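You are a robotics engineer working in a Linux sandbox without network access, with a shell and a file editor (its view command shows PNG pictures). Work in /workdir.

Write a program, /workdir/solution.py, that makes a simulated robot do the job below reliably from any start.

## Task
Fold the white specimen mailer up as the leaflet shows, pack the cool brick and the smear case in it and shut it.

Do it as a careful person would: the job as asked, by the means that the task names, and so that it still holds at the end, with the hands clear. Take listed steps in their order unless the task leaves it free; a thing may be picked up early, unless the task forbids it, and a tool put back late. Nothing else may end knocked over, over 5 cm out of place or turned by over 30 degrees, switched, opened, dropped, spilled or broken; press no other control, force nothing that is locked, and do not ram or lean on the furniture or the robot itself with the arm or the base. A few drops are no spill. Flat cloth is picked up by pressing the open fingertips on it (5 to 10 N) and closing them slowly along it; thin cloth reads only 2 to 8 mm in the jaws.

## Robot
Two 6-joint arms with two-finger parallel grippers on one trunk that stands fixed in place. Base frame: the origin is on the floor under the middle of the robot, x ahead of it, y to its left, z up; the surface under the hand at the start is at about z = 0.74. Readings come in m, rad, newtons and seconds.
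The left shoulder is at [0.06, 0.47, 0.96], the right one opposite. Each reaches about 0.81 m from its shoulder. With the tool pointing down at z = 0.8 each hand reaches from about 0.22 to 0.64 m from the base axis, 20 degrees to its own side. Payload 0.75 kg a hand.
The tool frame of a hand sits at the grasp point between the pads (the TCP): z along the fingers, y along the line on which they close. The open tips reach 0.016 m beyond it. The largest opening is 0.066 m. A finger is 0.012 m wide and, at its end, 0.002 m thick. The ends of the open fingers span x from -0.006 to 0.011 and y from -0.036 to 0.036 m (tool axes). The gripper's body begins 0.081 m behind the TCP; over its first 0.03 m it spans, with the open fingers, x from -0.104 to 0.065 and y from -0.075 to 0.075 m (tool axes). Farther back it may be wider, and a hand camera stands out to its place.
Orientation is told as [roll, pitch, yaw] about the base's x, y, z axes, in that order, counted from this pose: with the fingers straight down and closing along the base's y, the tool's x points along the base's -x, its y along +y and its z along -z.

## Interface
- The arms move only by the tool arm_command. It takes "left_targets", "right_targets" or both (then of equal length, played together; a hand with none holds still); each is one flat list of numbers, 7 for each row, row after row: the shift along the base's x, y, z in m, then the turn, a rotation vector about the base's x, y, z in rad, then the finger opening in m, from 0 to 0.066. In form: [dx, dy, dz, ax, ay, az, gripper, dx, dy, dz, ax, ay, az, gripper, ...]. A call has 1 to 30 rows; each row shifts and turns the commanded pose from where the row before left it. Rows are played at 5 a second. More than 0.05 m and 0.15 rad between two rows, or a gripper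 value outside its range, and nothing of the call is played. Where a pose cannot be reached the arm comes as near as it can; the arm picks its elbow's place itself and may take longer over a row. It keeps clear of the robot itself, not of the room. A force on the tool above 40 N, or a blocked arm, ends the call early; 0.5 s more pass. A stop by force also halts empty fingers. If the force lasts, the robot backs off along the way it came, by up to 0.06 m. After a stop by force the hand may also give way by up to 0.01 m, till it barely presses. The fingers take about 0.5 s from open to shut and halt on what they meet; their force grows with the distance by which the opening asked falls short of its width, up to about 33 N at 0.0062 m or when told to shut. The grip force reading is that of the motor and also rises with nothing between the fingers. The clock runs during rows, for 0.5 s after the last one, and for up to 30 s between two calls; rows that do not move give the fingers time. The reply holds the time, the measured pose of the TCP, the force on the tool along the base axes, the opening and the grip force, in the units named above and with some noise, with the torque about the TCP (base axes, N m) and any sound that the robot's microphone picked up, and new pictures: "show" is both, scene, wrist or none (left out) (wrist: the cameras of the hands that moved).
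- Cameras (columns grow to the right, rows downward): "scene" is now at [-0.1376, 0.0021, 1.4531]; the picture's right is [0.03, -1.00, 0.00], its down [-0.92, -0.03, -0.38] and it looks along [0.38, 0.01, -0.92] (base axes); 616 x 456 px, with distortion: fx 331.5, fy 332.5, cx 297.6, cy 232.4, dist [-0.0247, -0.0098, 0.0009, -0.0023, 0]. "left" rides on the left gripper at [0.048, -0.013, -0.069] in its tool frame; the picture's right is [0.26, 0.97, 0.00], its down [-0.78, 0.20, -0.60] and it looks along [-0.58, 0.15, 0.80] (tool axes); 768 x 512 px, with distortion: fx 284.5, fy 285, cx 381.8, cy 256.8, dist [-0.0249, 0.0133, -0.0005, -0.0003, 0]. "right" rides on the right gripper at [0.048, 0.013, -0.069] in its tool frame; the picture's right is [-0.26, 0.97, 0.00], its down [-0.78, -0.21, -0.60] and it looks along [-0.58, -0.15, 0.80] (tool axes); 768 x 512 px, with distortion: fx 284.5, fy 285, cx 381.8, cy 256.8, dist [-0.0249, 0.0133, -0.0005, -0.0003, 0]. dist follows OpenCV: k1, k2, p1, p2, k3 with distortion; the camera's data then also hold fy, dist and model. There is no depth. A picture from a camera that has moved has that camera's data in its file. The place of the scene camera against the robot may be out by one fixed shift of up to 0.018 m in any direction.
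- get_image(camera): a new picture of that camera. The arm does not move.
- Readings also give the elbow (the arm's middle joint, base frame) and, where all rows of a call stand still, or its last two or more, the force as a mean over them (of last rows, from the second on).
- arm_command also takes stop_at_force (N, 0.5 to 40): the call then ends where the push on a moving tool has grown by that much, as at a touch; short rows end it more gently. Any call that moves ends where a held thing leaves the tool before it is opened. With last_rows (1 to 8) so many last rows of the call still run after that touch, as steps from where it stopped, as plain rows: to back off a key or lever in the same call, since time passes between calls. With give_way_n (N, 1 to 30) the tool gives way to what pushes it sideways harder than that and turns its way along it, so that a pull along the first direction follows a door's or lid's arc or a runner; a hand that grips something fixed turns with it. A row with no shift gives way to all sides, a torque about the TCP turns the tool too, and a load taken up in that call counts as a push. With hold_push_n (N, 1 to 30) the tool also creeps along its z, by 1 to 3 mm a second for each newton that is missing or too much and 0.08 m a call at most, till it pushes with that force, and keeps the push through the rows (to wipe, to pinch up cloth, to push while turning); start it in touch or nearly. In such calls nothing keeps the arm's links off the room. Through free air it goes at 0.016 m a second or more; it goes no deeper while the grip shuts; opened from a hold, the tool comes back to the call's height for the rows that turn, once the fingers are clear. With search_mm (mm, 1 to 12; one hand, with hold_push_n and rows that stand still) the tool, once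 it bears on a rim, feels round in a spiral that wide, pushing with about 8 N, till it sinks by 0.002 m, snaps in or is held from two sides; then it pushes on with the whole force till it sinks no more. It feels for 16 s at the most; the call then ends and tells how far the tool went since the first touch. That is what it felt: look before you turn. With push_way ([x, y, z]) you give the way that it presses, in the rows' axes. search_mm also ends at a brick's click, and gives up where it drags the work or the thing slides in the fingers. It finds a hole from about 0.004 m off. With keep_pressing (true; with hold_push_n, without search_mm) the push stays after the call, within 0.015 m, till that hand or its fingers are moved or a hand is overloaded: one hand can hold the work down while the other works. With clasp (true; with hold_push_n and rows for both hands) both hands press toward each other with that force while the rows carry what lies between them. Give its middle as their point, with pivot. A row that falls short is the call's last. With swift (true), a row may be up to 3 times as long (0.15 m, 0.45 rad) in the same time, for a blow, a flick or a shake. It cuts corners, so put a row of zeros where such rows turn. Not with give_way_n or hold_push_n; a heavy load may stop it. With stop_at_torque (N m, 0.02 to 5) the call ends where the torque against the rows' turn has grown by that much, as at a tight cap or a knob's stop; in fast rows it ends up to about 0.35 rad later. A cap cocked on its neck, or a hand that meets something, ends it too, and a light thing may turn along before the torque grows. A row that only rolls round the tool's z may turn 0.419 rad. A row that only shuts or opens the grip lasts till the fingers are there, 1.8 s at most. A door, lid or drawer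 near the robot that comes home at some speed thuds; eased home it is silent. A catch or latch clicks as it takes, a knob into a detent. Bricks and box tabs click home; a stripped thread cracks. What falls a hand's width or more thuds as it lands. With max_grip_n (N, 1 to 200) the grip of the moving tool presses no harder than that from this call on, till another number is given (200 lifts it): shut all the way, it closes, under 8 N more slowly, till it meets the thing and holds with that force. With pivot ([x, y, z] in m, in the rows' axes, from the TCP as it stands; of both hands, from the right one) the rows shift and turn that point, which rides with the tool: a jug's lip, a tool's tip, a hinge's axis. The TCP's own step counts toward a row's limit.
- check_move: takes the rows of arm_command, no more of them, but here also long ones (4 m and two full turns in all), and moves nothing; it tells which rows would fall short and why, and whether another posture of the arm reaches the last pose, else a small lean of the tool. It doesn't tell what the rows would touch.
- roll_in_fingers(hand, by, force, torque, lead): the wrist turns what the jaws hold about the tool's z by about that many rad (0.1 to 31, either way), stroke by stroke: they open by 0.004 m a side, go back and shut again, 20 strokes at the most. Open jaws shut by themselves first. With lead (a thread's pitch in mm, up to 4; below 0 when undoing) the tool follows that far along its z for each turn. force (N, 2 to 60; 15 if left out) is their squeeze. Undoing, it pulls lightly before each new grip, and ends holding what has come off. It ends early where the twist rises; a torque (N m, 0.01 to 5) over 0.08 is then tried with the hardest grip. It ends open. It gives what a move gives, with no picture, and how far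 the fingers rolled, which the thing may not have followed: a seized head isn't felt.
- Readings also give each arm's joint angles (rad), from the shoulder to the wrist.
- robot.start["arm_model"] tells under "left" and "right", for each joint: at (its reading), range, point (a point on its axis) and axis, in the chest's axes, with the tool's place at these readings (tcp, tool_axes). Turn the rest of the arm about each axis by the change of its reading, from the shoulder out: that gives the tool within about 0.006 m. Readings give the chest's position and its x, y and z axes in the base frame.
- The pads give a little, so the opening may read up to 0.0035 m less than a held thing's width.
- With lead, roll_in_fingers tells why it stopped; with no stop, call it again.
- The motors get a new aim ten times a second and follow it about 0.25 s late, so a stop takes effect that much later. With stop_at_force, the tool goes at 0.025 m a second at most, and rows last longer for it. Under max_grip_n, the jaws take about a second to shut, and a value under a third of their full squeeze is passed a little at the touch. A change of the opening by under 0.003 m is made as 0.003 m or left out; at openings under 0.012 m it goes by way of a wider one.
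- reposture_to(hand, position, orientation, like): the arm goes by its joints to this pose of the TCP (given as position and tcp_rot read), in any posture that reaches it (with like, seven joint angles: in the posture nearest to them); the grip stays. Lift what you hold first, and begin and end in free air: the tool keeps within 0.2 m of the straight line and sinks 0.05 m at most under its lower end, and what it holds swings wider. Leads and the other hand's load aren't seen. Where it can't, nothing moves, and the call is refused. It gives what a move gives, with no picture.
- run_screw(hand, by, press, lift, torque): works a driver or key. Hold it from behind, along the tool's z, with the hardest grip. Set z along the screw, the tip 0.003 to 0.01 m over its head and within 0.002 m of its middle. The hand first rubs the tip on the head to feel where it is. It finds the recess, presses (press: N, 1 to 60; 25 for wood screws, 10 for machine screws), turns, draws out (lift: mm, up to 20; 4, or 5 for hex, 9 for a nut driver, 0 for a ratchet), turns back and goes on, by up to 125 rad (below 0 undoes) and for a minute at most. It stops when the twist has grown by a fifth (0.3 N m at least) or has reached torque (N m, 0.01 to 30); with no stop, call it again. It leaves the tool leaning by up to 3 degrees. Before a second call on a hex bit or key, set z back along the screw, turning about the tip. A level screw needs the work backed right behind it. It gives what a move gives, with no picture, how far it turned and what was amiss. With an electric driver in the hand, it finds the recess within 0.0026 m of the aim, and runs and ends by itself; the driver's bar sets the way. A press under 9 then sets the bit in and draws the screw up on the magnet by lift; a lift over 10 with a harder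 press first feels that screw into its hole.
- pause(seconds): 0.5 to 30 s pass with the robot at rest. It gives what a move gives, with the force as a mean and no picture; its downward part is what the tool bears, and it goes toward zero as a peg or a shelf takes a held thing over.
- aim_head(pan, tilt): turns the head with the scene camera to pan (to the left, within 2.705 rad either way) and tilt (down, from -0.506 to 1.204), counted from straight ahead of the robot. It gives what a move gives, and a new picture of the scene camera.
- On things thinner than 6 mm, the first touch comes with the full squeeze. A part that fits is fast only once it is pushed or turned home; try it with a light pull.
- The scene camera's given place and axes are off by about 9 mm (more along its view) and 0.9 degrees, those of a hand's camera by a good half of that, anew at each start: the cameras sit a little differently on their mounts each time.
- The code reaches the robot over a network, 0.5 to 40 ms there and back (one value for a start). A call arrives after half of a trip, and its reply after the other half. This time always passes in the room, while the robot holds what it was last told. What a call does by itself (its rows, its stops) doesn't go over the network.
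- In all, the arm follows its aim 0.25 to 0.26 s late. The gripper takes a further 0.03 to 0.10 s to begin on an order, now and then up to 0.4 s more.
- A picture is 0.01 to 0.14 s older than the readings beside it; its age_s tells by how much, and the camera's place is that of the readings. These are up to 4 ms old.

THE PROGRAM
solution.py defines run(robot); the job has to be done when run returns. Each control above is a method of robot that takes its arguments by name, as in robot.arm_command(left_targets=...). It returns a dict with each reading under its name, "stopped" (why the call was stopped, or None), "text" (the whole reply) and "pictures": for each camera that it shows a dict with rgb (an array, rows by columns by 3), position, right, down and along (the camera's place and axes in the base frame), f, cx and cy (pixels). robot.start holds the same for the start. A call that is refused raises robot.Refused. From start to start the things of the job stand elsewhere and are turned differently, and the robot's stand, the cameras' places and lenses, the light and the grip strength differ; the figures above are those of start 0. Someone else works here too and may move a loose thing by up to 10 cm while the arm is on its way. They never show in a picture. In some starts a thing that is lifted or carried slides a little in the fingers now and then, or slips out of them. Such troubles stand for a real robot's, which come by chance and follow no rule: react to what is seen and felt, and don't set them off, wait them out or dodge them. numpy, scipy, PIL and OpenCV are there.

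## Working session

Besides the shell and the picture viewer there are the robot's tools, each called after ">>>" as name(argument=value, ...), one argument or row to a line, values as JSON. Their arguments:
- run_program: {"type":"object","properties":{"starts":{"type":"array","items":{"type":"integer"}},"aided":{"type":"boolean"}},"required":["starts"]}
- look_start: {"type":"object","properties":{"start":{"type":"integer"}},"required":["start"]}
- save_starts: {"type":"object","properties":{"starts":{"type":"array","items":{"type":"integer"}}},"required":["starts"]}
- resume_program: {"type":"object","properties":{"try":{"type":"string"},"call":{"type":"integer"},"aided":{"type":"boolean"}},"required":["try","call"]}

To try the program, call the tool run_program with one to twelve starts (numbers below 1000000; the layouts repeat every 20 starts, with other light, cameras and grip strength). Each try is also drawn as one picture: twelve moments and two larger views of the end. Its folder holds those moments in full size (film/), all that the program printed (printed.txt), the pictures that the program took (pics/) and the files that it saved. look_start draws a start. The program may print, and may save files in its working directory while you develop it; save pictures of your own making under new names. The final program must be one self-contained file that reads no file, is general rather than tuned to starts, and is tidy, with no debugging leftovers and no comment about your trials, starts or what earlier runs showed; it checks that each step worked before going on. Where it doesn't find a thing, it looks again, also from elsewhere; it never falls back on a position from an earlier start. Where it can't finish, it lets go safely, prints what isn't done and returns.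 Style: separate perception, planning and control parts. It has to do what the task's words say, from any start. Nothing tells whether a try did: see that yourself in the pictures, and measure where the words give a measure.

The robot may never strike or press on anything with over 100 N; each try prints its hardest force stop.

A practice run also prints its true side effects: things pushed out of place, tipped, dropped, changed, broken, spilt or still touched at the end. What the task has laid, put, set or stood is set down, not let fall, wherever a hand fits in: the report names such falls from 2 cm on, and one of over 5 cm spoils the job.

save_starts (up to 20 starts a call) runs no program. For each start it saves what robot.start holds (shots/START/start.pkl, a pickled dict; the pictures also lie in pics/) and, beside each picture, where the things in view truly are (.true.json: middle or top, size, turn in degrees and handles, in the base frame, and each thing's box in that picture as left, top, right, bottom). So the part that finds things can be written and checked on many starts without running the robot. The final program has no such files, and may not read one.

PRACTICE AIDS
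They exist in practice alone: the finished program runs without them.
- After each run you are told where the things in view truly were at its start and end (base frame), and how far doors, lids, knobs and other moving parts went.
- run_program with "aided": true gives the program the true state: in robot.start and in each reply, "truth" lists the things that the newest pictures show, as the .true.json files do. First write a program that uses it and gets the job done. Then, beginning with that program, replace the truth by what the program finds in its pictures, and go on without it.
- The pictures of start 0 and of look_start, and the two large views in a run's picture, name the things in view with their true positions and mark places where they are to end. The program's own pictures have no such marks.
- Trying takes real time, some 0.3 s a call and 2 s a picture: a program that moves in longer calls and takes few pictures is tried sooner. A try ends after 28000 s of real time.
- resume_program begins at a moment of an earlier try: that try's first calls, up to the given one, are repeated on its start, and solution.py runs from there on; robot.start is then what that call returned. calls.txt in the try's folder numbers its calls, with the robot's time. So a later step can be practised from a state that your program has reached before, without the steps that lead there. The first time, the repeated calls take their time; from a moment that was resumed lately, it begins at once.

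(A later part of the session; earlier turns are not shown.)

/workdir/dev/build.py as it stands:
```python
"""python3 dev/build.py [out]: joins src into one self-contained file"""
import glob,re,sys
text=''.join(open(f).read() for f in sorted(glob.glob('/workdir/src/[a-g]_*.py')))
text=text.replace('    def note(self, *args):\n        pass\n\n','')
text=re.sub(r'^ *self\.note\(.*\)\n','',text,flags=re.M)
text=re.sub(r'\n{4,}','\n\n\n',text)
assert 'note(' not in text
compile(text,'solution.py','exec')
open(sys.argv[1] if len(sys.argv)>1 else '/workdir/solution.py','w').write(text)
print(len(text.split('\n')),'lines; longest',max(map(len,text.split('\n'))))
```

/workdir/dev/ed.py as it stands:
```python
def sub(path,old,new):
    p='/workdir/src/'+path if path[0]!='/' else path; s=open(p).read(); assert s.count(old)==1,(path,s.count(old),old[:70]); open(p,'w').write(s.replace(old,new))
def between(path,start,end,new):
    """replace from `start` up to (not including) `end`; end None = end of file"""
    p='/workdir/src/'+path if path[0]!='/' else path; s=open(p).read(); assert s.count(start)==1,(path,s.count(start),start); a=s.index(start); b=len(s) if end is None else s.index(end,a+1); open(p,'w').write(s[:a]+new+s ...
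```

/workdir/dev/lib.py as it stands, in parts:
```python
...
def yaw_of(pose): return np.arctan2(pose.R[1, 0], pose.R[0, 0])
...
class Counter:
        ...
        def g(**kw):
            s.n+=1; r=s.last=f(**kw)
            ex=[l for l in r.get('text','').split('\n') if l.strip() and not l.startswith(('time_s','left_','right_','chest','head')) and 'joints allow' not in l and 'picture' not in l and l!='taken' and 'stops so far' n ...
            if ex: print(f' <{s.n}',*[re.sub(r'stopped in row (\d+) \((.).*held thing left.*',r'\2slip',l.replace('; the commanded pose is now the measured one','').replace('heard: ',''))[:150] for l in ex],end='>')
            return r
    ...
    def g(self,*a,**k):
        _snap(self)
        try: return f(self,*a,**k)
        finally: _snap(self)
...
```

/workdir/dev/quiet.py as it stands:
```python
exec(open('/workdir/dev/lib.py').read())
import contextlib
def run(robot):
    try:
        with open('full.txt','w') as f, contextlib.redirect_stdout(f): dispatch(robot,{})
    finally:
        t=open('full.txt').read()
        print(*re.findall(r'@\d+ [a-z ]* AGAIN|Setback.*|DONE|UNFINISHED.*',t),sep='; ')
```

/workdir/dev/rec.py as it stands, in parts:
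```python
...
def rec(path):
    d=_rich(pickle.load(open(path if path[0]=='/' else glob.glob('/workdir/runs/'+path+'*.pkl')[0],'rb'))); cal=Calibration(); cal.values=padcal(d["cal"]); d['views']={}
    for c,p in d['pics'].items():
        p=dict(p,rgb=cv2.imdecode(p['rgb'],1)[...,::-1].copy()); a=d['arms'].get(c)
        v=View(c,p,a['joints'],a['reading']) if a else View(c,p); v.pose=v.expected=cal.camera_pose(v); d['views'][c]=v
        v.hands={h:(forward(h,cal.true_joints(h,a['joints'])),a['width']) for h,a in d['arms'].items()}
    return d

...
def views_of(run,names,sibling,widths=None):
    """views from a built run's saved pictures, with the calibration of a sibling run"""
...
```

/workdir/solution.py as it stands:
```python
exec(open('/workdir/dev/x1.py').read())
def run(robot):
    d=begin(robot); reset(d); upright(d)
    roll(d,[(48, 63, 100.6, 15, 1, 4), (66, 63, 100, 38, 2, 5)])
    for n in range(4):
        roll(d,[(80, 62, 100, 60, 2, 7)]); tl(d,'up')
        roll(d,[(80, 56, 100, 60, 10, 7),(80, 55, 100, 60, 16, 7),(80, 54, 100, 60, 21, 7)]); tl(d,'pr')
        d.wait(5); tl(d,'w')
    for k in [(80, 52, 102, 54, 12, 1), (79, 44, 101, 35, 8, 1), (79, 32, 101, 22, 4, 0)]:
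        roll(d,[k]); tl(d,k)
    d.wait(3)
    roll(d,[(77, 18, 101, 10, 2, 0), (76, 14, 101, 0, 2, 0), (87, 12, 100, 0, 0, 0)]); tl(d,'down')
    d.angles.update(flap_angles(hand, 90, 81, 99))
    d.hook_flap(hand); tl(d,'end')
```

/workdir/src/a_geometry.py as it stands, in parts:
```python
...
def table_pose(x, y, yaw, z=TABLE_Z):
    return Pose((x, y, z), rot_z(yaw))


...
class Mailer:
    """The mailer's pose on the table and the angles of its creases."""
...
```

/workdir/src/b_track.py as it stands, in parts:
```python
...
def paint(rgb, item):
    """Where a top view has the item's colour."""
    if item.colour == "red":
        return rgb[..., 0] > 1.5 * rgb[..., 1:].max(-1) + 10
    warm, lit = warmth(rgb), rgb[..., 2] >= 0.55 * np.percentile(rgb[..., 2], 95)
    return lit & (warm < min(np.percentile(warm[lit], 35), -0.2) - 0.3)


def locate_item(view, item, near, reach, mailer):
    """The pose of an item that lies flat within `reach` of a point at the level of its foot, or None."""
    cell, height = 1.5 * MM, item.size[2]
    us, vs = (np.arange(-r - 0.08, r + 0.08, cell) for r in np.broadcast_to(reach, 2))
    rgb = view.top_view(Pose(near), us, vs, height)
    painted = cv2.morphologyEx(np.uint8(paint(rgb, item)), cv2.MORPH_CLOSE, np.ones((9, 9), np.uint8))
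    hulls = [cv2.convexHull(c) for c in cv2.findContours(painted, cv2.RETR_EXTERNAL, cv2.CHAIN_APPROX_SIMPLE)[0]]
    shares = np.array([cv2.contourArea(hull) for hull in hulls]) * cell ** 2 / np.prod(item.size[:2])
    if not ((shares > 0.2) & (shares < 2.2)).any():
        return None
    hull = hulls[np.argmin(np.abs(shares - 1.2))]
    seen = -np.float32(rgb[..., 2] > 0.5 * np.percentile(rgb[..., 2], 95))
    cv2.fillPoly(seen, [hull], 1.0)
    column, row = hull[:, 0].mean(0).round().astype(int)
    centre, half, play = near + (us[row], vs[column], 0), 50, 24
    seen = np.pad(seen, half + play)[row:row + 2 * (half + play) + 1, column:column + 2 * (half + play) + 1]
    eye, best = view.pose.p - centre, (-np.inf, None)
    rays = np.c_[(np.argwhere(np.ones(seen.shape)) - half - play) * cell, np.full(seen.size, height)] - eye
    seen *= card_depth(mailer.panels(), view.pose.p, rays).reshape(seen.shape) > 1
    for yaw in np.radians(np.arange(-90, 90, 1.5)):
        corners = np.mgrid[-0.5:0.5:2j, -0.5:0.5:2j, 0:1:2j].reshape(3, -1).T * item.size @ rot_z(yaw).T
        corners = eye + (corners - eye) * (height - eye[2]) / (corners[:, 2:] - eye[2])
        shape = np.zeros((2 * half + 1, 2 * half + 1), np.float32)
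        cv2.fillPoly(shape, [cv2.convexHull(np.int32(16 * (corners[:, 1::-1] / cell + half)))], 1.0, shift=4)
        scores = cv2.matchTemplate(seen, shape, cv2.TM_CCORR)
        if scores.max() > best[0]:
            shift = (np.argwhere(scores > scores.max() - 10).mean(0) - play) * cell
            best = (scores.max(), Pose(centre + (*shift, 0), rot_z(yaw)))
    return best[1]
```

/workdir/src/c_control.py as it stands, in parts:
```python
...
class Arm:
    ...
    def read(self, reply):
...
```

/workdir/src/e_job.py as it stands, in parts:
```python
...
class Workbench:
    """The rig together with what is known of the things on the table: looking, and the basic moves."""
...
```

View /tmp/a.png

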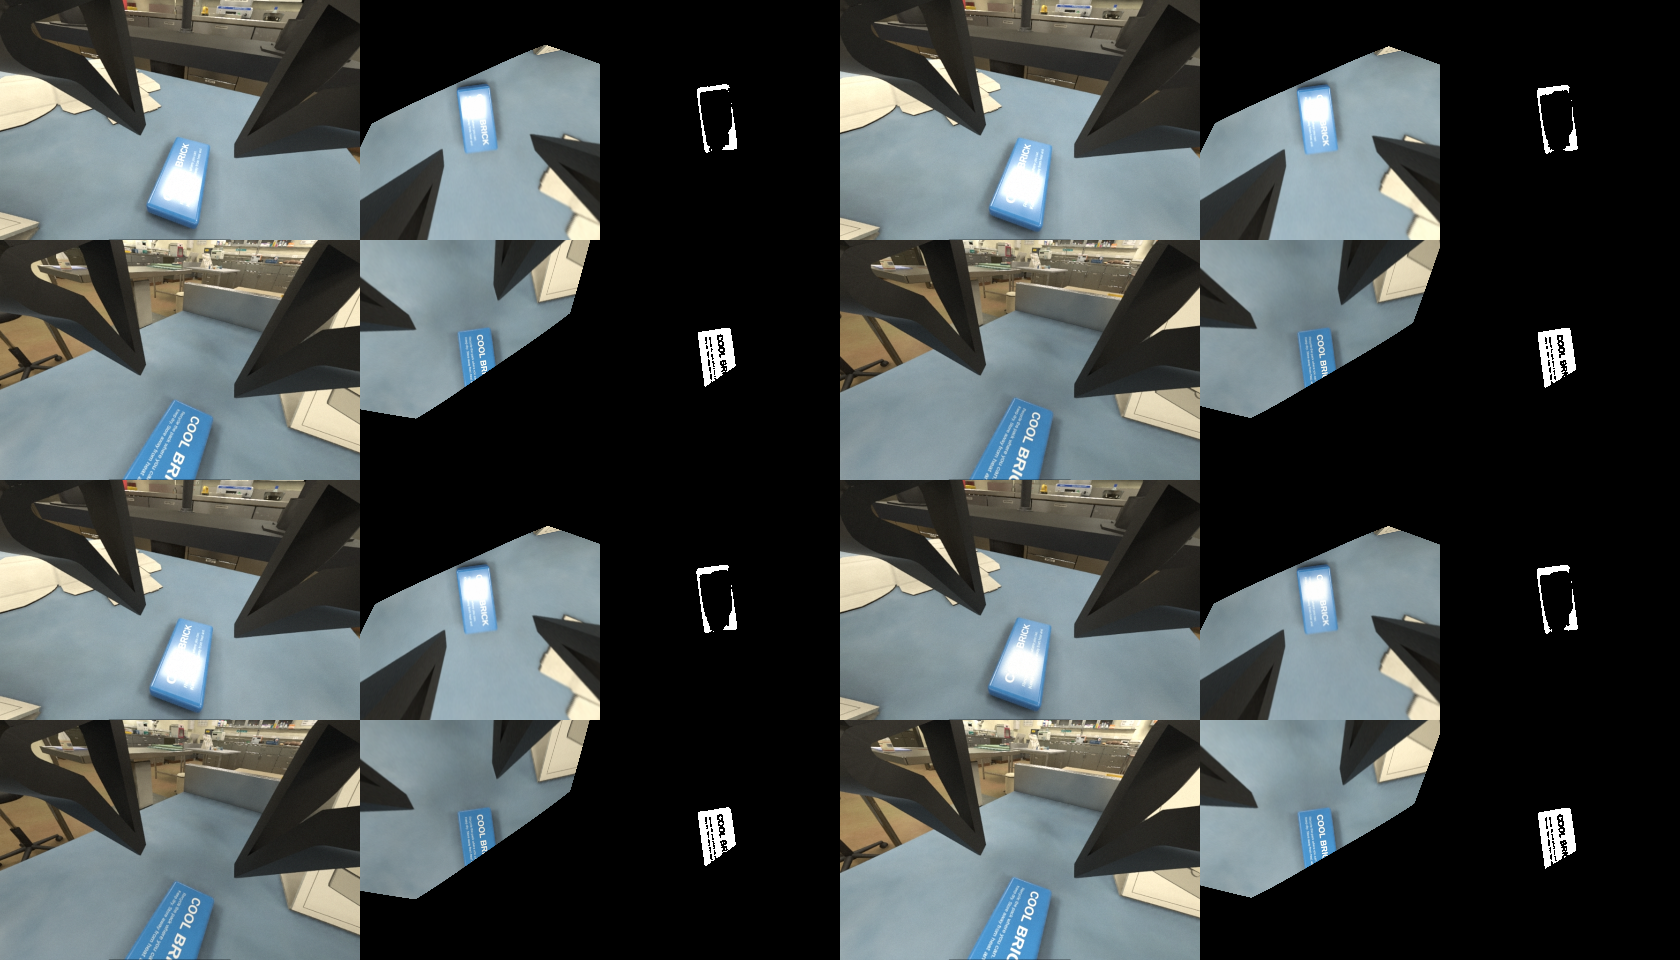

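```bash
cd /workdir; python3 - <<'EOF'
exec(open('/workdir/dev/ed.py').read())
sub('b_track.py','''    painted = cv2.morphologyEx(np.uint8(paint(rgb, item)), cv2.MORPH_CLOSE, np.ones((9, 9), np.uint8))
    hulls = [cv2.convexHull(c) for c in cv2.findContours(painted, cv2.RETR_EXTERNAL, cv2.CHAIN_APPROX_SIMPLE)[0]]
''','''    hulls = patch_hulls(np.uint8(paint(rgb, item)))
''')
sub('b_track.py','''def locate_item(''','''def patch_hulls(painted):
    """The convex hulls of a mask's patches, and of groups of near patches, since glare can break a patch up."""
    patches = cv2.morphologyEx(painted, cv2.MORPH_CLOSE, np.ones((9, 9), np.uint8))
    hulls = [cv2.convexHull(rim) for rim in cv2.findContours(patches, cv2.RETR_EXTERNAL, cv2.CHAIN_APPROX_SIMPLE)[0]]
    count, groups = cv2.connectedComponents(cv2.dilate(painted, np.ones((31, 31), np.uint8)))
    return hulls + [cv2.convexHull(cv2.findNonZero(painted * (groups == k))) for k in range(1, count)]


def locate_item(''')
EOF
cat > /tmp/t4.py <<'EOF'
exec(open('/workdir/dev/rec.py').read())
new=locate_item; g=dict(globals()); exec(open('/workdir/snaps/s086/b_track.py').read(),g); old=g['locate_item']
items={i.name:i for i in Workbench(None).items}
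R='131_start515'; names=sorted(f.split('/')[-1][:-4] for f in glob.glob(f'/workdir/runs/{R}/pics/*_left.png')); names=[n for n in names if 62<int(n[:3])<235]
m=Mailer(table_pose(0.341,-0.029,np.radians(-25)))
for n in names[::3]+names[-3:]:
    v=views_of(R,[n],'132_start515')[0]; p=new(v,items['cool brick'],np.array([0.514,0.294,TABLE_Z]),0.1,m); print(n[:3],p and ((p.p[:2]*1000).round(),int(np.degrees(yaw_of(p)))),end='; ')
print(); N=0
for f in sorted(glob.glob('/workdir/runs/*/i_*.pkl')):
    d=rec(f)
    if not d['views'] or not d['prior']: continue
    v=list(d['views'].values())[0]; m=Mailer(d['prior']['pose'],d['prior']['angles']); it=items[d['item']]; N+=1
    a,b=(fn(v,it,d['guess'].p,0.1,m) for fn in (old,new))
    if (a is None)!=(b is None) or (a is not None and a.gap(b)[0]>MM): print(f[14:],it.name,a and a.p*1000,b and b.p*1000,d['O'].get(it.name,{}).get('centre'))
print(N); N=0
for f in sorted(glob.glob('/workdir/runs/1[1-3]*/m_*.pkl'))[::4]:
    d=rec(f)
    if not d['prior']: continue
    v=d['views']['scene']; m=Mailer(d['prior']['pose'],d['prior']['angles'])
    for it in items.values():
        a,b=(fn(v,it,np.array([0.38,0,TABLE_Z]),(0.16,0.6),m) for fn in (old,new)); N+=1
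        if (a is None)!=(b is None) or (a is not None and a.gap(b)[0]>3*MM): print(f[14:],it.name,a and a.p*1000,b and b.p*1000,d['O'].get(it.name,{}).get('centre'))
print(N)
EOF
time python3 /tmp/t4.py
```

```text
066 (array([515., 298.]), 9); 078 (array([510., 296.]), 9); 090 (array([515., 297.]), 9); 102 (array([509., 296.]), 9); 112 (array([514., 297.]), 9); 123 (array([509., 296.]), 9); 133 (array([514., 298.]), 9); 144 (array([509., 296.]), 9); 154 (array([515., 298.]), 9); 165 (array([509., 296.]), 9); 175 (array([514., 297.]), 9); 185 (array([508., 296.]), 9); 195 (array([515., 298.]), 9); 205 (array([508., 296.]), 9); 215 (array([515., 297.]), 9); 230 (array([530., 226.]), 6); 218 (array([509., 296.]), 9); 222 (array([514., 298.]), 9); 230 (array([530., 226.]), 6); Traceback (most recent call last):
  File "/tmp/t4.py", line 13, in <module>
    a,b=(fn(v,it,d['guess'].p,0.1,m) for fn in (old,new))
    ^^^
  File "/tmp/t4.py", line 13, in <genexpr>
    a,b=(fn(v,it,d['guess'].p,0.1,m) for fn in (old,new))
                 ^^^^^^^^^^^^
AttributeError: 'NoneType' object has no attribute 'p'

real	0m3.550s
user	0m3.579s
sys	0m0.068s
```

```bash
cd /workdir; sed -i "s/if not d\['views'\] or not d\['prior'\]: continue/if not d['views'] or not d['prior'] or d['guess'] is None: continue/" /tmp/t4.py; time python3 /tmp/t4.py | tail -n +2 | cut -c1-170 | tail -40
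```

```text
363
118_start410/m_097.pkl smear case None [ 233. -434.  740.] None
118_start410/m_136.pkl smear case None [ 233. -434.  740.] None
118_start410/m_199.pkl smear case None [ 231.5 -434.   740. ] None
118_start410/m_281.pkl smear case None [ 231.5 -434.   740. ] None
118_start410/m_359.pkl smear case None [ 231.5 -434.   740. ] None
118_start410/m_436.pkl smear case None [ 232.5 -434.5  740. ] None
118_start410/m_498.pkl smear case None [ 232.5 -434.5  740. ] None
118_start411/m_481.pkl cool brick [594.5  423.25 740.  ] [599. 421. 740.] None
118_start416/m_516.pkl smear case [381.5    4.75 740.  ] [393.   7. 740.] None
118_start417/m_108.pkl smear case [ 306.5 -372.5  740. ] [ 309.67 -373.5   740.  ] None
118_start417/m_479.pkl cool brick [425.75 484.   740.  ] [423.5 488.5 740. ] None
118_start417/m_617.pkl smear case [384.5    4.75 740.  ] [395.     1.75 740.  ] None
118_start422/m_582.pkl smear case [390.5   7.  740. ] [407.75   4.75 740.  ] None
125_start428/m_606.pkl smear case [378.5  46.  740. ] [387.5  46.  740. ] None
126_start428/m_620.pkl cool brick None [374.75  -8.   740.  ] None
132_start513/m_622.pkl smear case [384.5    3.25 740.  ] [400.25   1.   740.  ] [0.39, -0.001, 0.768]
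132_start514/m_444.pkl smear case [ 362.43 -383.86  740.  ] [ 362.83 -387.33  740.  ] [0.296, -0.358, 0.834]
248
real	2m15.592s
user	2m12.452s
sys	0m3.187s
```

```bash
cd /workdir; rm -rf snaps/s087; cp -r src snaps/s087; python3 dev/build.py; cp solution.py snaps/solution_140.py; cp dev/quiet.py solution.py
```

```text
2463 lines; longest 131
```

>>> run_program(
  starts=[600,601,602,603,604,605,606,607,608,609,610,611],
  aided=true,
)

```text
start 600: the program ran to its end; ended at 1483 s after 627 calls; force stops 0; side effects: none; picture: runs/140_start600/film.png
truly, at the start (base frame, m): white specimen mailer middle [0.3, -0.054, 0.741], turned -112.0 degrees; cool brick middle [0.323, 0.256, 0.748], turned 3.0 degrees; white specimen mailer inside top [0.304, -0.055, 0.743], turned -112.0 degrees; smear case middle [0.269, -0.364, 0.748], turned 124.0 degrees; white specimen mailer left wall top middle [0.359, 0.095, 0.741], turned to 0.0 degrees (shut 90.0, open 0.0); white specimen mailer left outer wall middle [0.347, 0.065, 0.741], turned to -0.0 degrees (shut 90.0, open 0.0); white specimen mailer left inner wall middle [0.371, 0.125, 0.741], turned to 0.0 degrees (shut 90.0, open 0.0); white specimen mailer left front ear middle [0.266, 0.089, 0.741], turned to -0.0 degrees (shut 90.0, open 0.0); white specimen mailer left back ear middle [0.423, 0.027, 0.741], turned to 0.0 degrees (shut 90.0, open 0.0); white specimen mailer right back ear middle [0.334, -0.196, 0.741], turned to 0.0 degrees (shut 90.0, open 0.0); white specimen mailer front wall middle [0.221, -0.022, 0.741], turned to 0.0 degrees (shut 90.0, open 0.0); white specimen mailer right outer wall middle [0.253, -0.172, 0.741], turned to -0.0 degrees (shut 90.0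, open 0.0); white specimen mailer right wall top middle [0.241, -0.202, 0.741], turned to 0.0 degrees (shut 90.0, open 0.0); white specimen mailer back wall middle [0.38, -0.085, 0.741], turned to -0.0 degrees (shut 90.0, open 0.0); white specimen mailer right inner wall middle [0.229, -0.232, 0.741], turned to 0.0 degrees (shut 90.0, open 0.0); white specimen mailer left lid wing middle [0.499, -0.016, 0.741], turned to 0.0 degrees (shut 90.0, open 0.0)
truly, at the end (base frame, m): white specimen mailer middle [0.39, -0.008, 0.741], turned -91.0 degrees; white specimen mailer inside top [0.394, -0.008, 0.743], turned -91.0 degrees; white specimen mailer right wall top middle [0.388, -0.103, 0.799], turned to 91.4 degrees (shut 90.0, open 0.0); white specimen mailer left wall top middle [0.392, 0.087, 0.799], turned to 92.3 degrees (shut 90.0, open 0.0); white specimen mailer left front ear middle [0.36, 0.088, 0.77], turned to 89.5 degrees (shut 90.0, open 0.0); white specimen mailer right outer wall middle [0.388, -0.106, 0.771], turned to 89.5 degrees (shut 90.0, open 0.0); white specimen mailer left outer wall middle [0.393, 0.091, 0.771], turned to 89.5 degrees (shut 90.0, open 0.0); white specimen mailer right inner wall middle [0.388, -0.099, 0.771], turned to 87.9 degrees (shut 90.0, open 0.0); white specimen mailer right lid wing middle [0.389, -0.094, 0.776], turned to 93.3 degrees (shut 90.0, open 0.0); white specimen mailer left inner wall middle [0.392, 0.083, 0.771], turned to 87.0 degrees (shut 90.0, open 0.0); white specimen mailer left lid wing middle [0.393, 0.078, 0.776], turned to 92.3 degrees (shut 90.0, open 0.0)
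truly, parts that move: white specimen mailer left wall top turns from 90 (shut) to 0 (open) degrees: 0 at the start, -0.4 to 100.3 on the way, 92.3 at the end; white specimen mailer left outer wall turns from 90 (shut) to 0 (open) degrees: -0 at the start, -3.4 to 90.5 on the way, 89.5 at the end; white specimen mailer left inner wall turns from 90 (shut) to 0 (open) degrees: 0 at the start, 0 to 99.8 on the way, 87 at the end; white specimen mailer left front ear turns from 90 (shut) to 0 (open) degrees: -0 at the start, -26.7 to 153.5 on the way, 89.5 at the end; white specimen mailer left back ear turns from 90 (shut) to 0 (open) degrees: 0 at the start, -52.2 to 153.4 on the way, 89.5 at the end; white specimen mailer right back ear turns from 90 (shut) to 0 (open) degrees: 0 at the start, -52.2 to 152.2 on the way, 89.5 at the end; white specimen mailer front wall turns from 90 (shut) to 0 (open) degrees: 0 at the start, 0 to 148 on the way, 89.1 at the end; white specimen mailer right outer wall turns from 90 (shut) to 0 (open) degrees: -0 at the start, -0 to 90.5 on the way, 89.5 at the end
@327 make right wall AGAIN; @345 make right wall AGAIN; @378 make right wall AGAIN; @409 make left wall AGAIN; @427 make left wall AGAIN; @459 make left wall AGAIN; DONE

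start 601: the program ran to its end; ended at 1474 s after 620 calls; force stops 0; side effects: none; picture: runs/140_start601/film.png
truly, at the start (base frame, m): white specimen mailer middle [0.3, 0.05, 0.741], turned -122.0 degrees; cool brick middle [0.315, 0.365, 0.748], turned -10.0 degrees; white specimen mailer inside top [0.304, 0.048, 0.743], turned -122.0 degrees; smear case middle [0.269, -0.205, 0.748], turned 66.0 degrees; white specimen mailer right back ear middle [0.307, -0.096, 0.741], turned to 0.0 degrees (shut 90.0, open 0.0); white specimen mailer left wall top middle [0.386, 0.185, 0.741], turned to 0.0 degrees (shut 90.0, open 0.0); white specimen mailer left inner wall middle [0.403, 0.212, 0.741], turned to 0.0 degrees (shut 90.0, open 0.0); white specimen mailer right outer wall middle [0.232, -0.058, 0.741], turned to -0.0 degrees (shut 90.0, open 0.0); white specimen mailer left outer wall middle [0.369, 0.158, 0.741], turned to -0.0 degrees (shut 90.0, open 0.0); white specimen mailer right wall top middle [0.215, -0.085, 0.741], turned to 0.0 degrees (shut 90.0, open 0.0); white specimen mailer left front ear middle [0.293, 0.196, 0.741], turned to -0.0 degrees (shut 90.0, open 0.0); white specimen mailer right inner wall middle [0.198, -0.112, 0.741], turned to 0.0 degrees (shut 90.0, open 0.0); white specimen mailer right lid wing middle [0.386, -0.133, 0.741], turned to 0.0 degrees (shut 90.0, open 0.0); white specimen mailer back wall middle [0.373, 0.004, 0.741], turned to -0.0 degrees (shut 90.0, open 0.0); white specimen mailer left back ear middle [0.436, 0.106, 0.741], turned to 0.0 degrees (shut 90.0, open 0.0); white specimen mailer lid middle [0.443, -0.041, 0.741], turned to -0.0 degrees (shut 90.0, open 0.0)
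truly, at the end (base frame, m): white specimen mailer middle [0.392, -0.003, 0.741], turned -89.0 degrees; white specimen mailer inside top [0.396, -0.003, 0.743], turned -89.0 degrees; white specimen mailer right wall top middle [0.393, -0.098, 0.799], turned to 92.2 degrees (shut 90.0, open 0.0); white specimen mailer left wall top middle [0.391, 0.092, 0.799], turned to 92.1 degrees (shut 90.0, open 0.0); white specimen mailer right outer wall middle [0.393, -0.102, 0.771], turned to 89.5 degrees (shut 90.0, open 0.0); white specimen mailer left front ear middle [0.359, 0.092, 0.77], turned to 89.5 degrees (shut 90.0, open 0.0); white specimen mailer right inner wall middle [0.393, -0.094, 0.771], turned to 87.1 degrees (shut 90.0, open 0.0); white specimen mailer right lid wing middle [0.393, -0.089, 0.776], turned to 92.1 degrees (shut 90.0, open 0.0); white specimen mailer left outer wall middle [0.391, 0.095, 0.771], turned to 89.5 degrees (shut 90.0, open 0.0); white specimen mailer left inner wall middle [0.391, 0.088, 0.771], turned to 87.2 degrees (shut 90.0, open 0.0); white specimen mailer left lid wing middle [0.391, 0.083, 0.776], turned to 92.8 degrees (shut 90.0, open 0.0)
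truly, parts that move: white specimen mailer right back ear turns from 90 (shut) to 0 (open) degrees: 0 at the start, -50.3 to 151 on the way, 89.5 at the end; white specimen mailer left wall top turns from 90 (shut) to 0 (open) degrees: 0 at the start, -0.4 to 100.3 on the way, 92.1 at the end; white specimen mailer left inner wall turns from 90 (shut) to 0 (open) degrees: 0 at the start, 0 to 109 on the way, 87.2 at the end; white specimen mailer right outer wall turns from 90 (shut) to 0 (open) degrees: -0 at the start, -0 to 90.5 on the way, 89.5 at the end; white specimen mailer left outer wall turns from 90 (shut) to 0 (open) degrees: -0 at the start, -4.4 to 90.5 on the way, 89.5 at the end; white specimen mailer right wall top turns from 90 (shut) to 0 (open) degrees: 0 at the start, 0 to 100.3 on the way, 92.2 at the end; white specimen mailer left front ear turns from 90 (shut) to 0 (open) degrees: -0 at the start, -27 to 152.5 on the way, 89.5 at the end; white specimen mailer right inner wall turns from 90 (shut) to 0 (open) degrees: 0 at the start, 0 to 109.6 on the way, 87.1 at the end
@318 make right wall AGAIN; @336 make right wall AGAIN; @368 make right wall AGAIN; @400 make left wall AGAIN; @418 make left wall AGAIN; @449 make left wall AGAIN; DONE

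start 602: the program ran to its end; ended at 1445 s after 609 calls; force stops 0; side effects: none; picture: runs/140_start602/film.png
truly, at the start (base frame, m): white specimen mailer middle [0.336, -0.038, 0.741], turned -115.0 degrees; cool brick middle [0.499, 0.292, 0.748], turned -20.0 degrees; white specimen mailer inside top [0.339, -0.04, 0.743], turned -115.0 degrees; smear case middle [0.372, -0.388, 0.748], turned -65.0 degrees; white specimen mailer left front ear middle [0.31, 0.106, 0.741], turned to -0.0 degrees (shut 90.0, open 0.0); white specimen mailer left outer wall middle [0.389, 0.077, 0.741], turned to -0.0 degrees (shut 90.0, open 0.0); white specimen mailer left wall top middle [0.403, 0.106, 0.741], turned to 0.0 degrees (shut 90.0, open 0.0); white specimen mailer left inner wall middle [0.417, 0.135, 0.741], turned to 0.0 degrees (shut 90.0, open 0.0); white specimen mailer front wall middle [0.258, -0.002, 0.741], turned to 0.0 degrees (shut 90.0, open 0.0); white specimen mailer left back ear middle [0.462, 0.035, 0.741], turned to 0.0 degrees (shut 90.0, open 0.0); white specimen mailer right outer wall middle [0.282, -0.154, 0.741], turned to -0.0 degrees (shut 90.0, open 0.0); white specimen mailer right back ear middle [0.361, -0.183, 0.741], turned to 0.0 degrees (shut 90.0, open 0.0); white specimen mailer right wall top middle [0.268, -0.183, 0.741], turned to 0.0 degrees (shut 90.0, open 0.0); white specimen mailer right inner wall middle [0.255, -0.212, 0.741], turned to 0.0 degrees (shut 90.0, open 0.0); white specimen mailer back wall middle [0.413, -0.075, 0.741], turned to -0.0 degrees (shut 90.0, open 0.0); white specimen mailer right front ear middle [0.209, -0.112, 0.741], turned to -0.0 degrees (shut 90.0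, open 0.0)
truly, at the end (base frame, m): white specimen mailer middle [0.4, -0.004, 0.741], turned -89.0 degrees; white specimen mailer right wall top middle [0.402, -0.099, 0.799], turned to 91.9 degrees (shut 90.0, open 0.0); white specimen mailer left wall top middle [0.399, 0.091, 0.799], turned to 91.8 degrees (shut 90.0, open 0.0); white specimen mailer right outer wall middle [0.402, -0.102, 0.771], turned to 89.5 degrees (shut 90.0, open 0.0); white specimen mailer left front ear middle [0.367, 0.091, 0.77], turned to 89.5 degrees (shut 90.0, open 0.0); white specimen mailer right inner wall middle [0.402, -0.095, 0.771], turned to 87.4 degrees (shut 90.0, open 0.0); white specimen mailer left outer wall middle [0.399, 0.095, 0.771], turned to 89.5 degrees (shut 90.0, open 0.0); white specimen mailer right lid wing middle [0.402, -0.09, 0.776], turned to 92.8 degrees (shut 90.0, open 0.0); white specimen mailer left inner wall middle [0.399, 0.087, 0.771], turned to 87.5 degrees (shut 90.0, open 0.0); white specimen mailer left lid wing middle [0.399, 0.082, 0.776], turned to 92.0 degrees (shut 90.0, open 0.0)
truly, parts that move: white specimen mailer left front ear turns from 90 (shut) to 0 (open) degrees: -0 at the start, -27.1 to 152.5 on the way, 89.5 at the end; white specimen mailer left outer wall turns from 90 (shut) to 0 (open) degrees: -0 at the start, -2.9 to 90.5 on the way, 89.5 at the end; white specimen mailer left wall top turns from 90 (shut) to 0 (open) degrees: 0 at the start, -0.4 to 100.4 on the way, 91.8 at the end; white specimen mailer left inner wall turns from 90 (shut) to 0 (open) degrees: 0 at the start, 0 to 108.9 on the way, 87.5 at the end; white specimen mailer front wall turns from 90 (shut) to 0 (open) degrees: 0 at the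 start, 0 to 147.7 on the way, 89.1 at the end; white specimen mailer left back ear turns from 90 (shut) to 0 (open) degrees: 0 at the start, -45.5 to 152.6 on the way, 89.5 at the end; white specimen mailer right outer wall turns from 90 (shut) to 0 (open) degrees: -0 at the start, -0 to 90.5 on the way, 89.5 at the end; white specimen mailer right back ear turns from 90 (shut) to 0 (open) degrees: 0 at the start, -45.5 to 152.9 on the way, 89.5 at the end
@312 make right wall AGAIN; @330 make right wall AGAIN; @361 make right wall AGAIN; @392 make left wall AGAIN; @410 make left wall AGAIN; @441 make left wall AGAIN; DONE

start 603: the program ran to its end; ended at 1533 s after 650 calls; force stops 0; side effects: none; picture: runs/140_start603/film.png
truly, at the start (base frame, m): white specimen mailer middle [0.325, -0.107, 0.741], turned -93.0 degrees; cool brick middle [0.267, 0.186, 0.748], turned -101.0 degrees; white specimen mailer inside top [0.329, -0.107, 0.743], turned -93.0 degrees; smear case middle [0.313, -0.568, 0.748], turned 140.0 degrees; white specimen mailer right inner wall middle [0.313, -0.299, 0.741], turned to 0.0 degrees (shut 90.0, open 0.0); white specimen mailer right wall top middle [0.315, -0.267, 0.741], turned to 0.0 degrees (shut 90.0, open 0.0); white specimen mailer left outer wall middle [0.333, 0.02, 0.741], turned to -0.0 degrees (shut 90.0, open 0.0); white specimen mailer left front ear middle [0.248, 0.017, 0.741], turned to -0.0 degrees (shut 90.0, open 0.0); white specimen mailer left wall top middle [0.335, 0.052, 0.741], turned to 0.0 degrees (shut 90.0, open 0.0); white specimen mailer right outer wall middle [0.317, -0.235, 0.741], turned to -0.0 degrees (shut 90.0, open 0.0); white specimen mailer left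 inner wall middle [0.337, 0.084, 0.741], turned to 0.0 degrees (shut 90.0, open 0.0); white specimen mailer front wall middle [0.24, -0.102, 0.741], turned to 0.0 degrees (shut 90.0, open 0.0); white specimen mailer left back ear middle [0.416, 0.007, 0.741], turned to 0.0 degrees (shut 90.0, open 0.0); white specimen mailer right back ear middle [0.402, -0.232, 0.741], turned to 0.0 degrees (shut 90.0, open 0.0); white specimen mailer right front ear middle [0.234, -0.222, 0.741], turned to -0.0 degrees (shut 90.0, open 0.0); white specimen mailer back wall middle [0.411, -0.112, 0.741], turned to -0.0 degrees (shut 90.0, open 0.0)
truly, at the end (base frame, m): white specimen mailer middle [0.394, -0.01, 0.741], turned -91.0 degrees; white specimen mailer right wall top middle [0.393, -0.105, 0.799], turned to 91.4 degrees (shut 90.0, open 0.0); white specimen mailer left wall top middle [0.395, 0.085, 0.799], turned to 92.0 degrees (shut 90.0, open 0.0); white specimen mailer right outer wall middle [0.393, -0.108, 0.771], turned to 89.5 degrees (shut 90.0, open 0.0); white specimen mailer left front ear middle [0.363, 0.086, 0.77], turned to 89.5 degrees (shut 90.0, open 0.0); white specimen mailer right inner wall middle [0.393, -0.101, 0.771], turned to 87.9 degrees (shut 90.0, open 0.0); white specimen mailer left outer wall middle [0.395, 0.089, 0.771], turned to 89.5 degrees (shut 90.0, open 0.0); white specimen mailer right lid wing middle [0.394, -0.096, 0.776], turned to 92.7 degrees (shut 90.0, open 0.0); white specimen mailer left inner wall middle [0.395, 0.082, 0.771], turned to 87.3 degrees (shut 90.0, open 0.0); white specimen mailer left lid wing middle [0.396, 0.077, 0.776], turned to 90.3 degrees (shut 90.0, open 0.0)
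truly, parts that move: white specimen mailer right inner wall turns from 90 (shut) to 0 (open) degrees: 0 at the start, -0.1 to 110 on the way, 87.9 at the end; white specimen mailer right wall top turns from 90 (shut) to 0 (open) degrees: 0 at the start, 0 to 100.2 on the way, 91.4 at the end; white specimen mailer left outer wall turns from 90 (shut) to 0 (open) degrees: -0 at the start, -1.8 to 90.5 on the way, 89.5 at the end; white specimen mailer left front ear turns from 90 (shut) to 0 (open) degrees: -0 at the start, -27.5 to 149.8 on the way, 89.5 at the end; white specimen mailer left wall top turns from 90 (shut) to 0 (open) degrees: 0 at the start, -0.4 to 100.3 on the way, 92 at the end; white specimen mailer right outer wall turns from 90 (shut) to 0 (open) degrees: -0 at the start, -0 to 90.5 on the way, 89.5 at the end; white specimen mailer left inner wall turns from 90 (shut) to 0 (open) degrees: 0 at the start, 0 to 110.3 on the way, 87.3 at the end; white specimen mailer front wall turns from 90 (shut) to 0 (open) degrees: 0 at the start, 0 to 148.1 on the way, 89.1 at the end
@344 make right wall AGAIN; @362 make right wall AGAIN; @394 make right wall AGAIN; @425 make left wall AGAIN; @443 make left wall AGAIN; @475 make left wall AGAIN; DONE

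start 604: the program ran to its end; ended at 1436 s after 605 calls; force stops 1, the hardest at 40 N; side effects: none; picture: runs/140_start604/film.png
truly, at the start (base frame, m): white specimen mailer middle [0.327, 0.024, 0.741], turned -105.0 degrees; cool brick middle [0.434, 0.419, 0.748], turned -84.0 degrees; white specimen mailer inside top [0.33, 0.023, 0.743], turned -105.0 degrees; smear case middle [0.369, -0.388, 0.748], turned 101.0 degrees; white specimen mailer right back ear middle [0.376, -0.114, 0.741], turned to 0.0 degrees (shut 90.0, open 0.0); white specimen mailer right outer wall middle [0.293, -0.099, 0.741], turned to -0.0 degrees (shut 90.0, open 0.0); white specimen mailer right wall top middle [0.284, -0.13, 0.741], turned to 0.0 degrees (shut 90.0, open 0.0); white specimen mailer right inner wall middle [0.275, -0.16, 0.741], turned to 0.0 degrees (shut 90.0, open 0.0); white specimen mailer back wall middle [0.409, 0.001, 0.741], turned to -0.0 degrees (shut 90.0, open 0.0); white specimen mailer right front ear middle [0.213, -0.069, 0.741], turned to -0.0 degrees (shut 90.0, open 0.0); white specimen mailer right lid wing middle [0.462, -0.126, 0.741], turned to 0.0 degrees (shut 90.0, open 0.0); white specimen mailer front wall middle [0.244, 0.047, 0.741], turned to 0.0 degrees (shut 90.0, open 0.0); white specimen mailer lid middle [0.49, -0.021, 0.741], turned to -0.0 degrees (shut 90.0, open 0.0); white specimen mailer left outer wall middle [0.361, 0.147, 0.741], turned to -0.0 degrees (shut 90.0, open 0.0); white specimen mailer left front ear middle [0.277, 0.162, 0.741], turned to -0.0 degrees (shut 90.0, open 0.0); white specimen mailer left wall top middle [0.369, 0.178, 0.741], turned to 0.0 degrees (shut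 90.0, open 0.0)
truly, at the end (base frame, m): white specimen mailer middle [0.394, -0.004, 0.741], turned -90.0 degrees; white specimen mailer inside top [0.398, -0.004, 0.743], turned -90.0 degrees; white specimen mailer right wall top middle [0.395, -0.099, 0.799], turned to 91.5 degrees (shut 90.0, open 0.0); white specimen mailer left wall top middle [0.394, 0.091, 0.799], turned to 92.7 degrees (shut 90.0, open 0.0); white specimen mailer left front ear middle [0.362, 0.091, 0.77], turned to 89.5 degrees (shut 90.0, open 0.0); white specimen mailer right outer wall middle [0.395, -0.103, 0.771], turned to 89.5 degrees (shut 90.0, open 0.0); white specimen mailer left outer wall middle [0.394, 0.094, 0.771], turned to 89.5 degrees (shut 90.0, open 0.0); white specimen mailer right inner wall middle [0.395, -0.096, 0.771], turned to 87.8 degrees (shut 90.0, open 0.0); white specimen mailer left inner wall middle [0.394, 0.087, 0.771], turned to 86.6 degrees (shut 90.0, open 0.0); white specimen mailer right lid wing middle [0.395, -0.09, 0.776], turned to 93.2 degrees (shut 90.0, open 0.0); white specimen mailer left lid wing middle [0.394, 0.083, 0.776], turned to 90.5 degrees (shut 90.0, open 0.0)
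truly, parts that move: white specimen mailer right back ear turns from 90 (shut) to 0 (open) degrees: 0 at the start, -60.2 to 151.2 on the way, 89.5 at the end; white specimen mailer right outer wall turns from 90 (shut) to 0 (open) degrees: -0 at the start, -0 to 90.5 on the way, 89.5 at the end; white specimen mailer right wall top turns from 90 (shut) to 0 (open) degrees: 0 at the start, 0 to 100.2 on the way, 91.5 at the end; white specimen mailer right inner wall turns from 90 (shut) to 0 (open) degrees: 0 at the start, -1.1 to 110.5 on the way, 87.8 at the end; white specimen mailer back wall turns from 90 (shut) to 0 (open) degrees: -0 at the start, -0 to 91.3 on the way, 91.3 at the end; white specimen mailer right front ear turns from 90 (shut) to 0 (open) degrees: -0 at the start, -28.5 to 153.1 on the way, 89.5 at the end; white specimen mailer right lid wing turns from 90 (shut) to 0 (open) degrees: 0 at the start, -5.4 to 157.4 on the way, 93.2 at the end; white specimen mailer front wall turns from 90 (shut) to 0 (open) degrees: 0 at the start, 0 to 149.1 on the way, 89.1 at the end
@300 make right wall AGAIN; @318 make right wall AGAIN; @349 make right wall AGAIN; @380 make left wall AGAIN; @398 make left wall AGAIN; @429 make left wall AGAIN; DONE

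start 605: the program ran to its end; ended at 1580 s after 671 calls; force stops 0; side effects: none; picture: runs/140_start605/film.png
truly, at the start (base frame, m): white specimen mailer middle [0.326, -0.029, 0.741], turned -74.0 degrees; cool brick middle [0.347, 0.246, 0.748], turned -126.0 degrees; white specimen mailer inside top [0.33, -0.028, 0.743], turned -74.0 degrees; smear case middle [0.437, -0.31, 0.748], turned 123.0 degrees; white specimen mailer left back ear middle [0.373, 0.109, 0.741], turned to 0.0 degrees (shut 90.0, open 0.0); white specimen mailer left outer wall middle [0.29, 0.093, 0.741], turned to -0.0 degrees (shut 90.0, open 0.0); white specimen mailer left wall top middle [0.281, 0.124, 0.741], turned to 0.0 degrees (shut 90.0, open 0.0); white specimen mailer left inner wall middle [0.272, 0.155, 0.741], turned to 0.0 degrees (shut 90.0, open 0.0); white specimen mailer left lid wing middle [0.459, 0.122, 0.741], turned to 0.0 degrees (shut 90.0, open 0.0); white specimen mailer left front ear middle [0.211, 0.062, 0.741], turned to -0.0 degrees (shut 90.0, open 0.0); white specimen mailer back wall middle [0.408, -0.005, 0.741], turned to -0.0 degrees (shut 90.0, open 0.0); white specimen mailer lid middle [0.488, 0.018, 0.741], turned to -0.0 degrees (shut 90.0, open 0.0); white specimen mailer front wall middle [0.244, -0.053, 0.741], turned to 0.0 degrees (shut 90.0, open 0.0); white specimen mailer right inner wall middle [0.379, -0.213, 0.741], turned to 0.0 degrees (shut 90.0, open 0.0); white specimen mailer right wall top middle [0.37, -0.183, 0.741], turned to 0.0 degrees (shut 90.0, open 0.0); white specimen mailer right outer wall middle [0.361, -0.152, 0.741], turned to -0.0 degrees (shut 90.0, open 0.0)
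truly, at the end (base frame, m): white specimen mailer middle [0.395, -0.004, 0.741], turned -91.0 degrees; white specimen mailer right wall top middle [0.394, -0.1, 0.799], turned to 91.7 degrees (shut 90.0, open 0.0); white specimen mailer left wall top middle [0.397, 0.091, 0.799], turned to 90.7 degrees (shut 90.0, open 0.0); white specimen mailer right outer wall middle [0.394, -0.103, 0.771], turned to 89.5 degrees (shut 90.0, open 0.0); white specimen mailer left front ear middle [0.365, 0.091, 0.77], turned to 89.5 degrees (shut 90.0, open 0.0); white specimen mailer left outer wall middle [0.397, 0.094, 0.771], turned to 89.5 degrees (shut 90.0, open 0.0); white specimen mailer right inner wall middle [0.394, -0.096, 0.771], turned to 87.6 degrees (shut 90.0, open 0.0); white specimen mailer right lid wing middle [0.394, -0.09, 0.776], turned to 93.2 degrees (shut 90.0, open 0.0); white specimen mailer left inner wall middle [0.397, 0.087, 0.771], turned to 88.6 degrees (shut 90.0, open 0.0); white specimen mailer left lid wing middle [0.397, 0.082, 0.776], turned to 92.2 degrees (shut 90.0, open 0.0)
truly, parts that move: white specimen mailer left back ear turns from 90 (shut) to 0 (open) degrees: 0 at the start, -52.8 to 152.8 on the way, 89.5 at the end; white specimen mailer left outer wall turns from 90 (shut) to 0 (open) degrees: -0 at the start, -1.7 to 90.5 on the way, 89.5 at the end; white specimen mailer left wall top turns from 90 (shut) to 0 (open) degrees: 0 at the start, -0.3 to 99.2 on the way, 90.7 at the end; white specimen mailer left inner wall turns from 90 (shut) to 0 (open) degrees: 0 at the start, 0 to 106.9 on the way, 88.6 at the end; white specimen mailer left lid wing turns from 90 (shut) to 0 (open) degrees: 0 at the start, -0.1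 to 157.4 on the way, 92.2 at the end; white specimen mailer left front ear turns from 90 (shut) to 0 (open) degrees: -0 at the start, -24.7 to 151.1 on the way, 89.5 at the end; white specimen mailer back wall turns from 90 (shut) to 0 (open) degrees: -0 at the start, -0 to 91.3 on the way, 91.2 at the end; white specimen mailer lid turns from 90 (shut) to 0 (open) degrees: -0 at the start, -55.9 to 91.2 on the way, 91.2 at the end
@353 make right wall AGAIN; @371 make right wall AGAIN; @402 make right wall AGAIN; @433 make left wall AGAIN; @451 make left wall AGAIN; @483 make left wall AGAIN; Setback while trying to pack the cool brick: the cool brick is not in the jaws; @506 pack cool brick AGAIN; DONE

start 606: the program ran to its end; ended at 1463 s after 614 calls; force stops 0; side effects: none; picture: runs/140_start606/film.png
truly, at the start (base frame, m): white specimen mailer middle [0.35, 0.063, 0.741], turned -106.0 degrees; cool brick middle [0.366, 0.44, 0.748], turned -18.0 degrees; white specimen mailer inside top [0.354, 0.062, 0.743], turned -106.0 degrees; smear case middle [0.342, -0.222, 0.748], turned 19.0 degrees; white specimen mailer left inner wall middle [0.402, 0.248, 0.741], turned to 0.0 degrees (shut 90.0, open 0.0); white specimen mailer left wall top middle [0.394, 0.217, 0.741], turned to 0.0 degrees (shut 90.0, open 0.0); white specimen mailer left outer wall middle [0.385, 0.186, 0.741], turned to -0.0 degrees (shut 90.0, open 0.0); white specimen mailer left front ear middle [0.302, 0.201, 0.741], turned to -0.0 degrees (shut 90.0, open 0.0); white specimen mailer right outer wall middle [0.315, -0.06, 0.741], turned to -0.0 degrees (shut 90.0, open 0.0); white specimen mailer right wall top middle [0.307, -0.091, 0.741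], turned to 0.0 degrees (shut 90.0, open 0.0); white specimen mailer right back ear middle [0.399, -0.075, 0.741], turned to 0.0 degrees (shut 90.0, open 0.0); white specimen mailer right inner wall middle [0.298, -0.121, 0.741], turned to 0.0 degrees (shut 90.0, open 0.0); white specimen mailer left back ear middle [0.464, 0.155, 0.741], turned to 0.0 degrees (shut 90.0, open 0.0); white specimen mailer right front ear middle [0.237, -0.029, 0.741], turned to -0.0 degrees (shut 90.0, open 0.0); white specimen mailer right lid wing middle [0.485, -0.087, 0.741], turned to 0.0 degrees (shut 90.0, open 0.0); white specimen mailer back wall middle [0.433, 0.04, 0.741], turned to -0.0 degrees (shut 90.0, open 0.0)
truly, at the end (base frame, m): white specimen mailer middle [0.395, 0.003, 0.741], turned -89.0 degrees; white specimen mailer right wall top middle [0.398, -0.092, 0.799], turned to 91.6 degrees (shut 90.0, open 0.0); white specimen mailer left wall top middle [0.393, 0.099, 0.799], turned to 92.9 degrees (shut 90.0, open 0.0); white specimen mailer left front ear middle [0.361, 0.098, 0.77], turned to 89.5 degrees (shut 90.0, open 0.0); white specimen mailer left outer wall middle [0.393, 0.102, 0.771], turned to 89.5 degrees (shut 90.0, open 0.0); white specimen mailer right outer wall middle [0.398, -0.095, 0.771], turned to 89.5 degrees (shut 90.0, open 0.0); white specimen mailer right inner wall middle [0.398, -0.088, 0.771], turned to 87.7 degrees (shut 90.0, open 0.0); white specimen mailer left inner wall middle [0.393, 0.095, 0.771], turned to 86.4 degrees (shut 90.0, open 0.0); white specimen mailer left lid wing middle [0.393, 0.091, 0.776], turned to 88.9 degrees (shut 90.0, open 0.0); white specimen mailer right lid wing middle [0.398, -0.083, 0.776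], turned to 92.4 degrees (shut 90.0, open 0.0)
truly, parts that move: white specimen mailer left inner wall turns from 90 (shut) to 0 (open) degrees: 0 at the start, 0 to 99.4 on the way, 86.4 at the end; white specimen mailer left wall top turns from 90 (shut) to 0 (open) degrees: 0 at the start, -0.4 to 100.3 on the way, 92.9 at the end; white specimen mailer left outer wall turns from 90 (shut) to 0 (open) degrees: -0 at the start, -2.6 to 90.5 on the way, 89.5 at the end; white specimen mailer left front ear turns from 90 (shut) to 0 (open) degrees: -0 at the start, -27.8 to 152.4 on the way, 89.5 at the end; white specimen mailer right outer wall turns from 90 (shut) to 0 (open) degrees: -0 at the start, -0 to 90.5 on the way, 89.5 at the end; white specimen mailer right wall top turns from 90 (shut) to 0 (open) degrees: 0 at the start, 0 to 100.3 on the way, 91.6 at the end; white specimen mailer right back ear turns from 90 (shut) to 0 (open) degrees: 0 at the start, -63.7 to 152.4 on the way, 89.5 at the end; white specimen mailer right inner wall turns from 90 (shut) to 0 (open) degrees: 0 at the start, 0 to 107.9 on the way, 87.7 at the end
@313 make right wall AGAIN; @331 make right wall AGAIN; @363 make right wall AGAIN; @394 make left wall AGAIN; @412 make left wall AGAIN; @444 make left wall AGAIN; DONE

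start 607: the program ran to its end; ended at 1492 s after 633 calls; force stops 0; side effects: none; picture: runs/140_start607/film.png
truly, at the start (base frame, m): white specimen mailer middle [0.318, -0.129, 0.741], turned -88.0 degrees; cool brick middle [0.271, 0.16, 0.748], turned 122.0 degrees; white specimen mailer inside top [0.322, -0.129, 0.743], turned -88.0 degrees; smear case middle [0.465, -0.397, 0.748], turned 137.0 degrees; white specimen mailer right back ear middle [0.405, -0.247, 0.741], turned to 0.0 degrees (shut 90.0, open 0.0); white specimen mailer right inner wall middle [0.323, -0.321, 0.741], turned to 0.0 degrees (shut 90.0, open 0.0); white specimen mailer right wall top middle [0.322, -0.289, 0.741], turned to 0.0 degrees (shut 90.0, open 0.0); white specimen mailer right outer wall middle [0.321, -0.257, 0.741], turned to -0.0 degrees (shut 90.0, open 0.0); white specimen mailer right lid wing middle [0.491, -0.233, 0.741], turned to 0.0 degrees (shut 90.0, open 0.0); white specimen mailer right front ear middle [0.237, -0.252, 0.741], turned to -0.0 degrees (shut 90.0, open 0.0); white specimen mailer left wall top middle [0.313, 0.03, 0.741], turned to 0.0 degrees (shut 90.0, open 0.0); white specimen mailer left inner wall middle [0.312, 0.062, 0.741], turned to 0.0 degrees (shut 90.0, open 0.0); white specimen mailer left outer wall middle [0.314, -0.002, 0.741], turned to -0.0 degrees (shut 90.0, open 0.0); white specimen mailer back wall middle [0.403, -0.127, 0.741], turned to -0.0 degrees (shut 90.0, open 0.0); white specimen mailer left front ear middle [0.23, -0.012, 0.741], turned to -0.0 degrees (shut 90.0, open 0.0); white specimen mailer lid middle [0.487, -0.124, 0.741], turned to -0.0 degrees (shut 90.0, open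 0.0)
truly, at the end (base frame, m): white specimen mailer middle [0.399, -0.003, 0.741], turned -90.0 degrees; white specimen mailer right wall top middle [0.398, -0.098, 0.799], turned to 92.0 degrees (shut 90.0, open 0.0); white specimen mailer left wall top middle [0.399, 0.092, 0.799], turned to 92.8 degrees (shut 90.0, open 0.0); white specimen mailer left front ear middle [0.367, 0.092, 0.77], turned to 89.5 degrees (shut 90.0, open 0.0); white specimen mailer right outer wall middle [0.398, -0.102, 0.771], turned to 89.5 degrees (shut 90.0, open 0.0); white specimen mailer left outer wall middle [0.399, 0.096, 0.771], turned to 89.5 degrees (shut 90.0, open 0.0); white specimen mailer right inner wall middle [0.398, -0.094, 0.771], turned to 87.3 degrees (shut 90.0, open 0.0); white specimen mailer left inner wall middle [0.399, 0.088, 0.771], turned to 86.5 degrees (shut 90.0, open 0.0); white specimen mailer right lid wing middle [0.398, -0.089, 0.776], turned to 92.7 degrees (shut 90.0, open 0.0); white specimen mailer left lid wing middle [0.4, 0.083, 0.776], turned to 92.6 degrees (shut 90.0, open 0.0)
truly, parts that move: white specimen mailer right back ear turns from 90 (shut) to 0 (open) degrees: 0 at the start, -46.1 to 153.8 on the way, 89.5 at the end; white specimen mailer right inner wall turns from 90 (shut) to 0 (open) degrees: 0 at the start, -0.1 to 108.6 on the way, 87.3 at the end; white specimen mailer right wall top turns from 90 (shut) to 0 (open) degrees: 0 at the start, 0 to 100.1 on the way, 92 at the end; white specimen mailer right outer wall turns from 90 (shut) to 0 (open) degrees: -0 at the start, -0 to 90.7 on the way, 89.5 at the end; white specimen mailer right lid wing turns from 90 (shut) to 0 (open) degrees: 0 at the start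, -4.6 to 157.9 on the way, 92.7 at the end; white specimen mailer right front ear turns from 90 (shut) to 0 (open) degrees: -0 at the start, -27.7 to 153.9 on the way, 89.5 at the end; white specimen mailer left wall top turns from 90 (shut) to 0 (open) degrees: 0 at the start, -0.4 to 100.3 on the way, 92.8 at the end; white specimen mailer left inner wall turns from 90 (shut) to 0 (open) degrees: 0 at the start, 0 to 105.7 on the way, 86.5 at the end
@319 make right wall AGAIN; @337 make right wall AGAIN; @368 make right wall AGAIN; @400 make left wall AGAIN; @418 make left wall AGAIN; @451 make left wall AGAIN; Setback while trying to pack the cool brick: the cool brick is not in the jaws; @475 pack cool brick AGAIN; DONE

start 608: the program ran to its end; ended at 1500 s after 642 calls; force stops 0; side effects: none; picture: runs/140_start608/film.png
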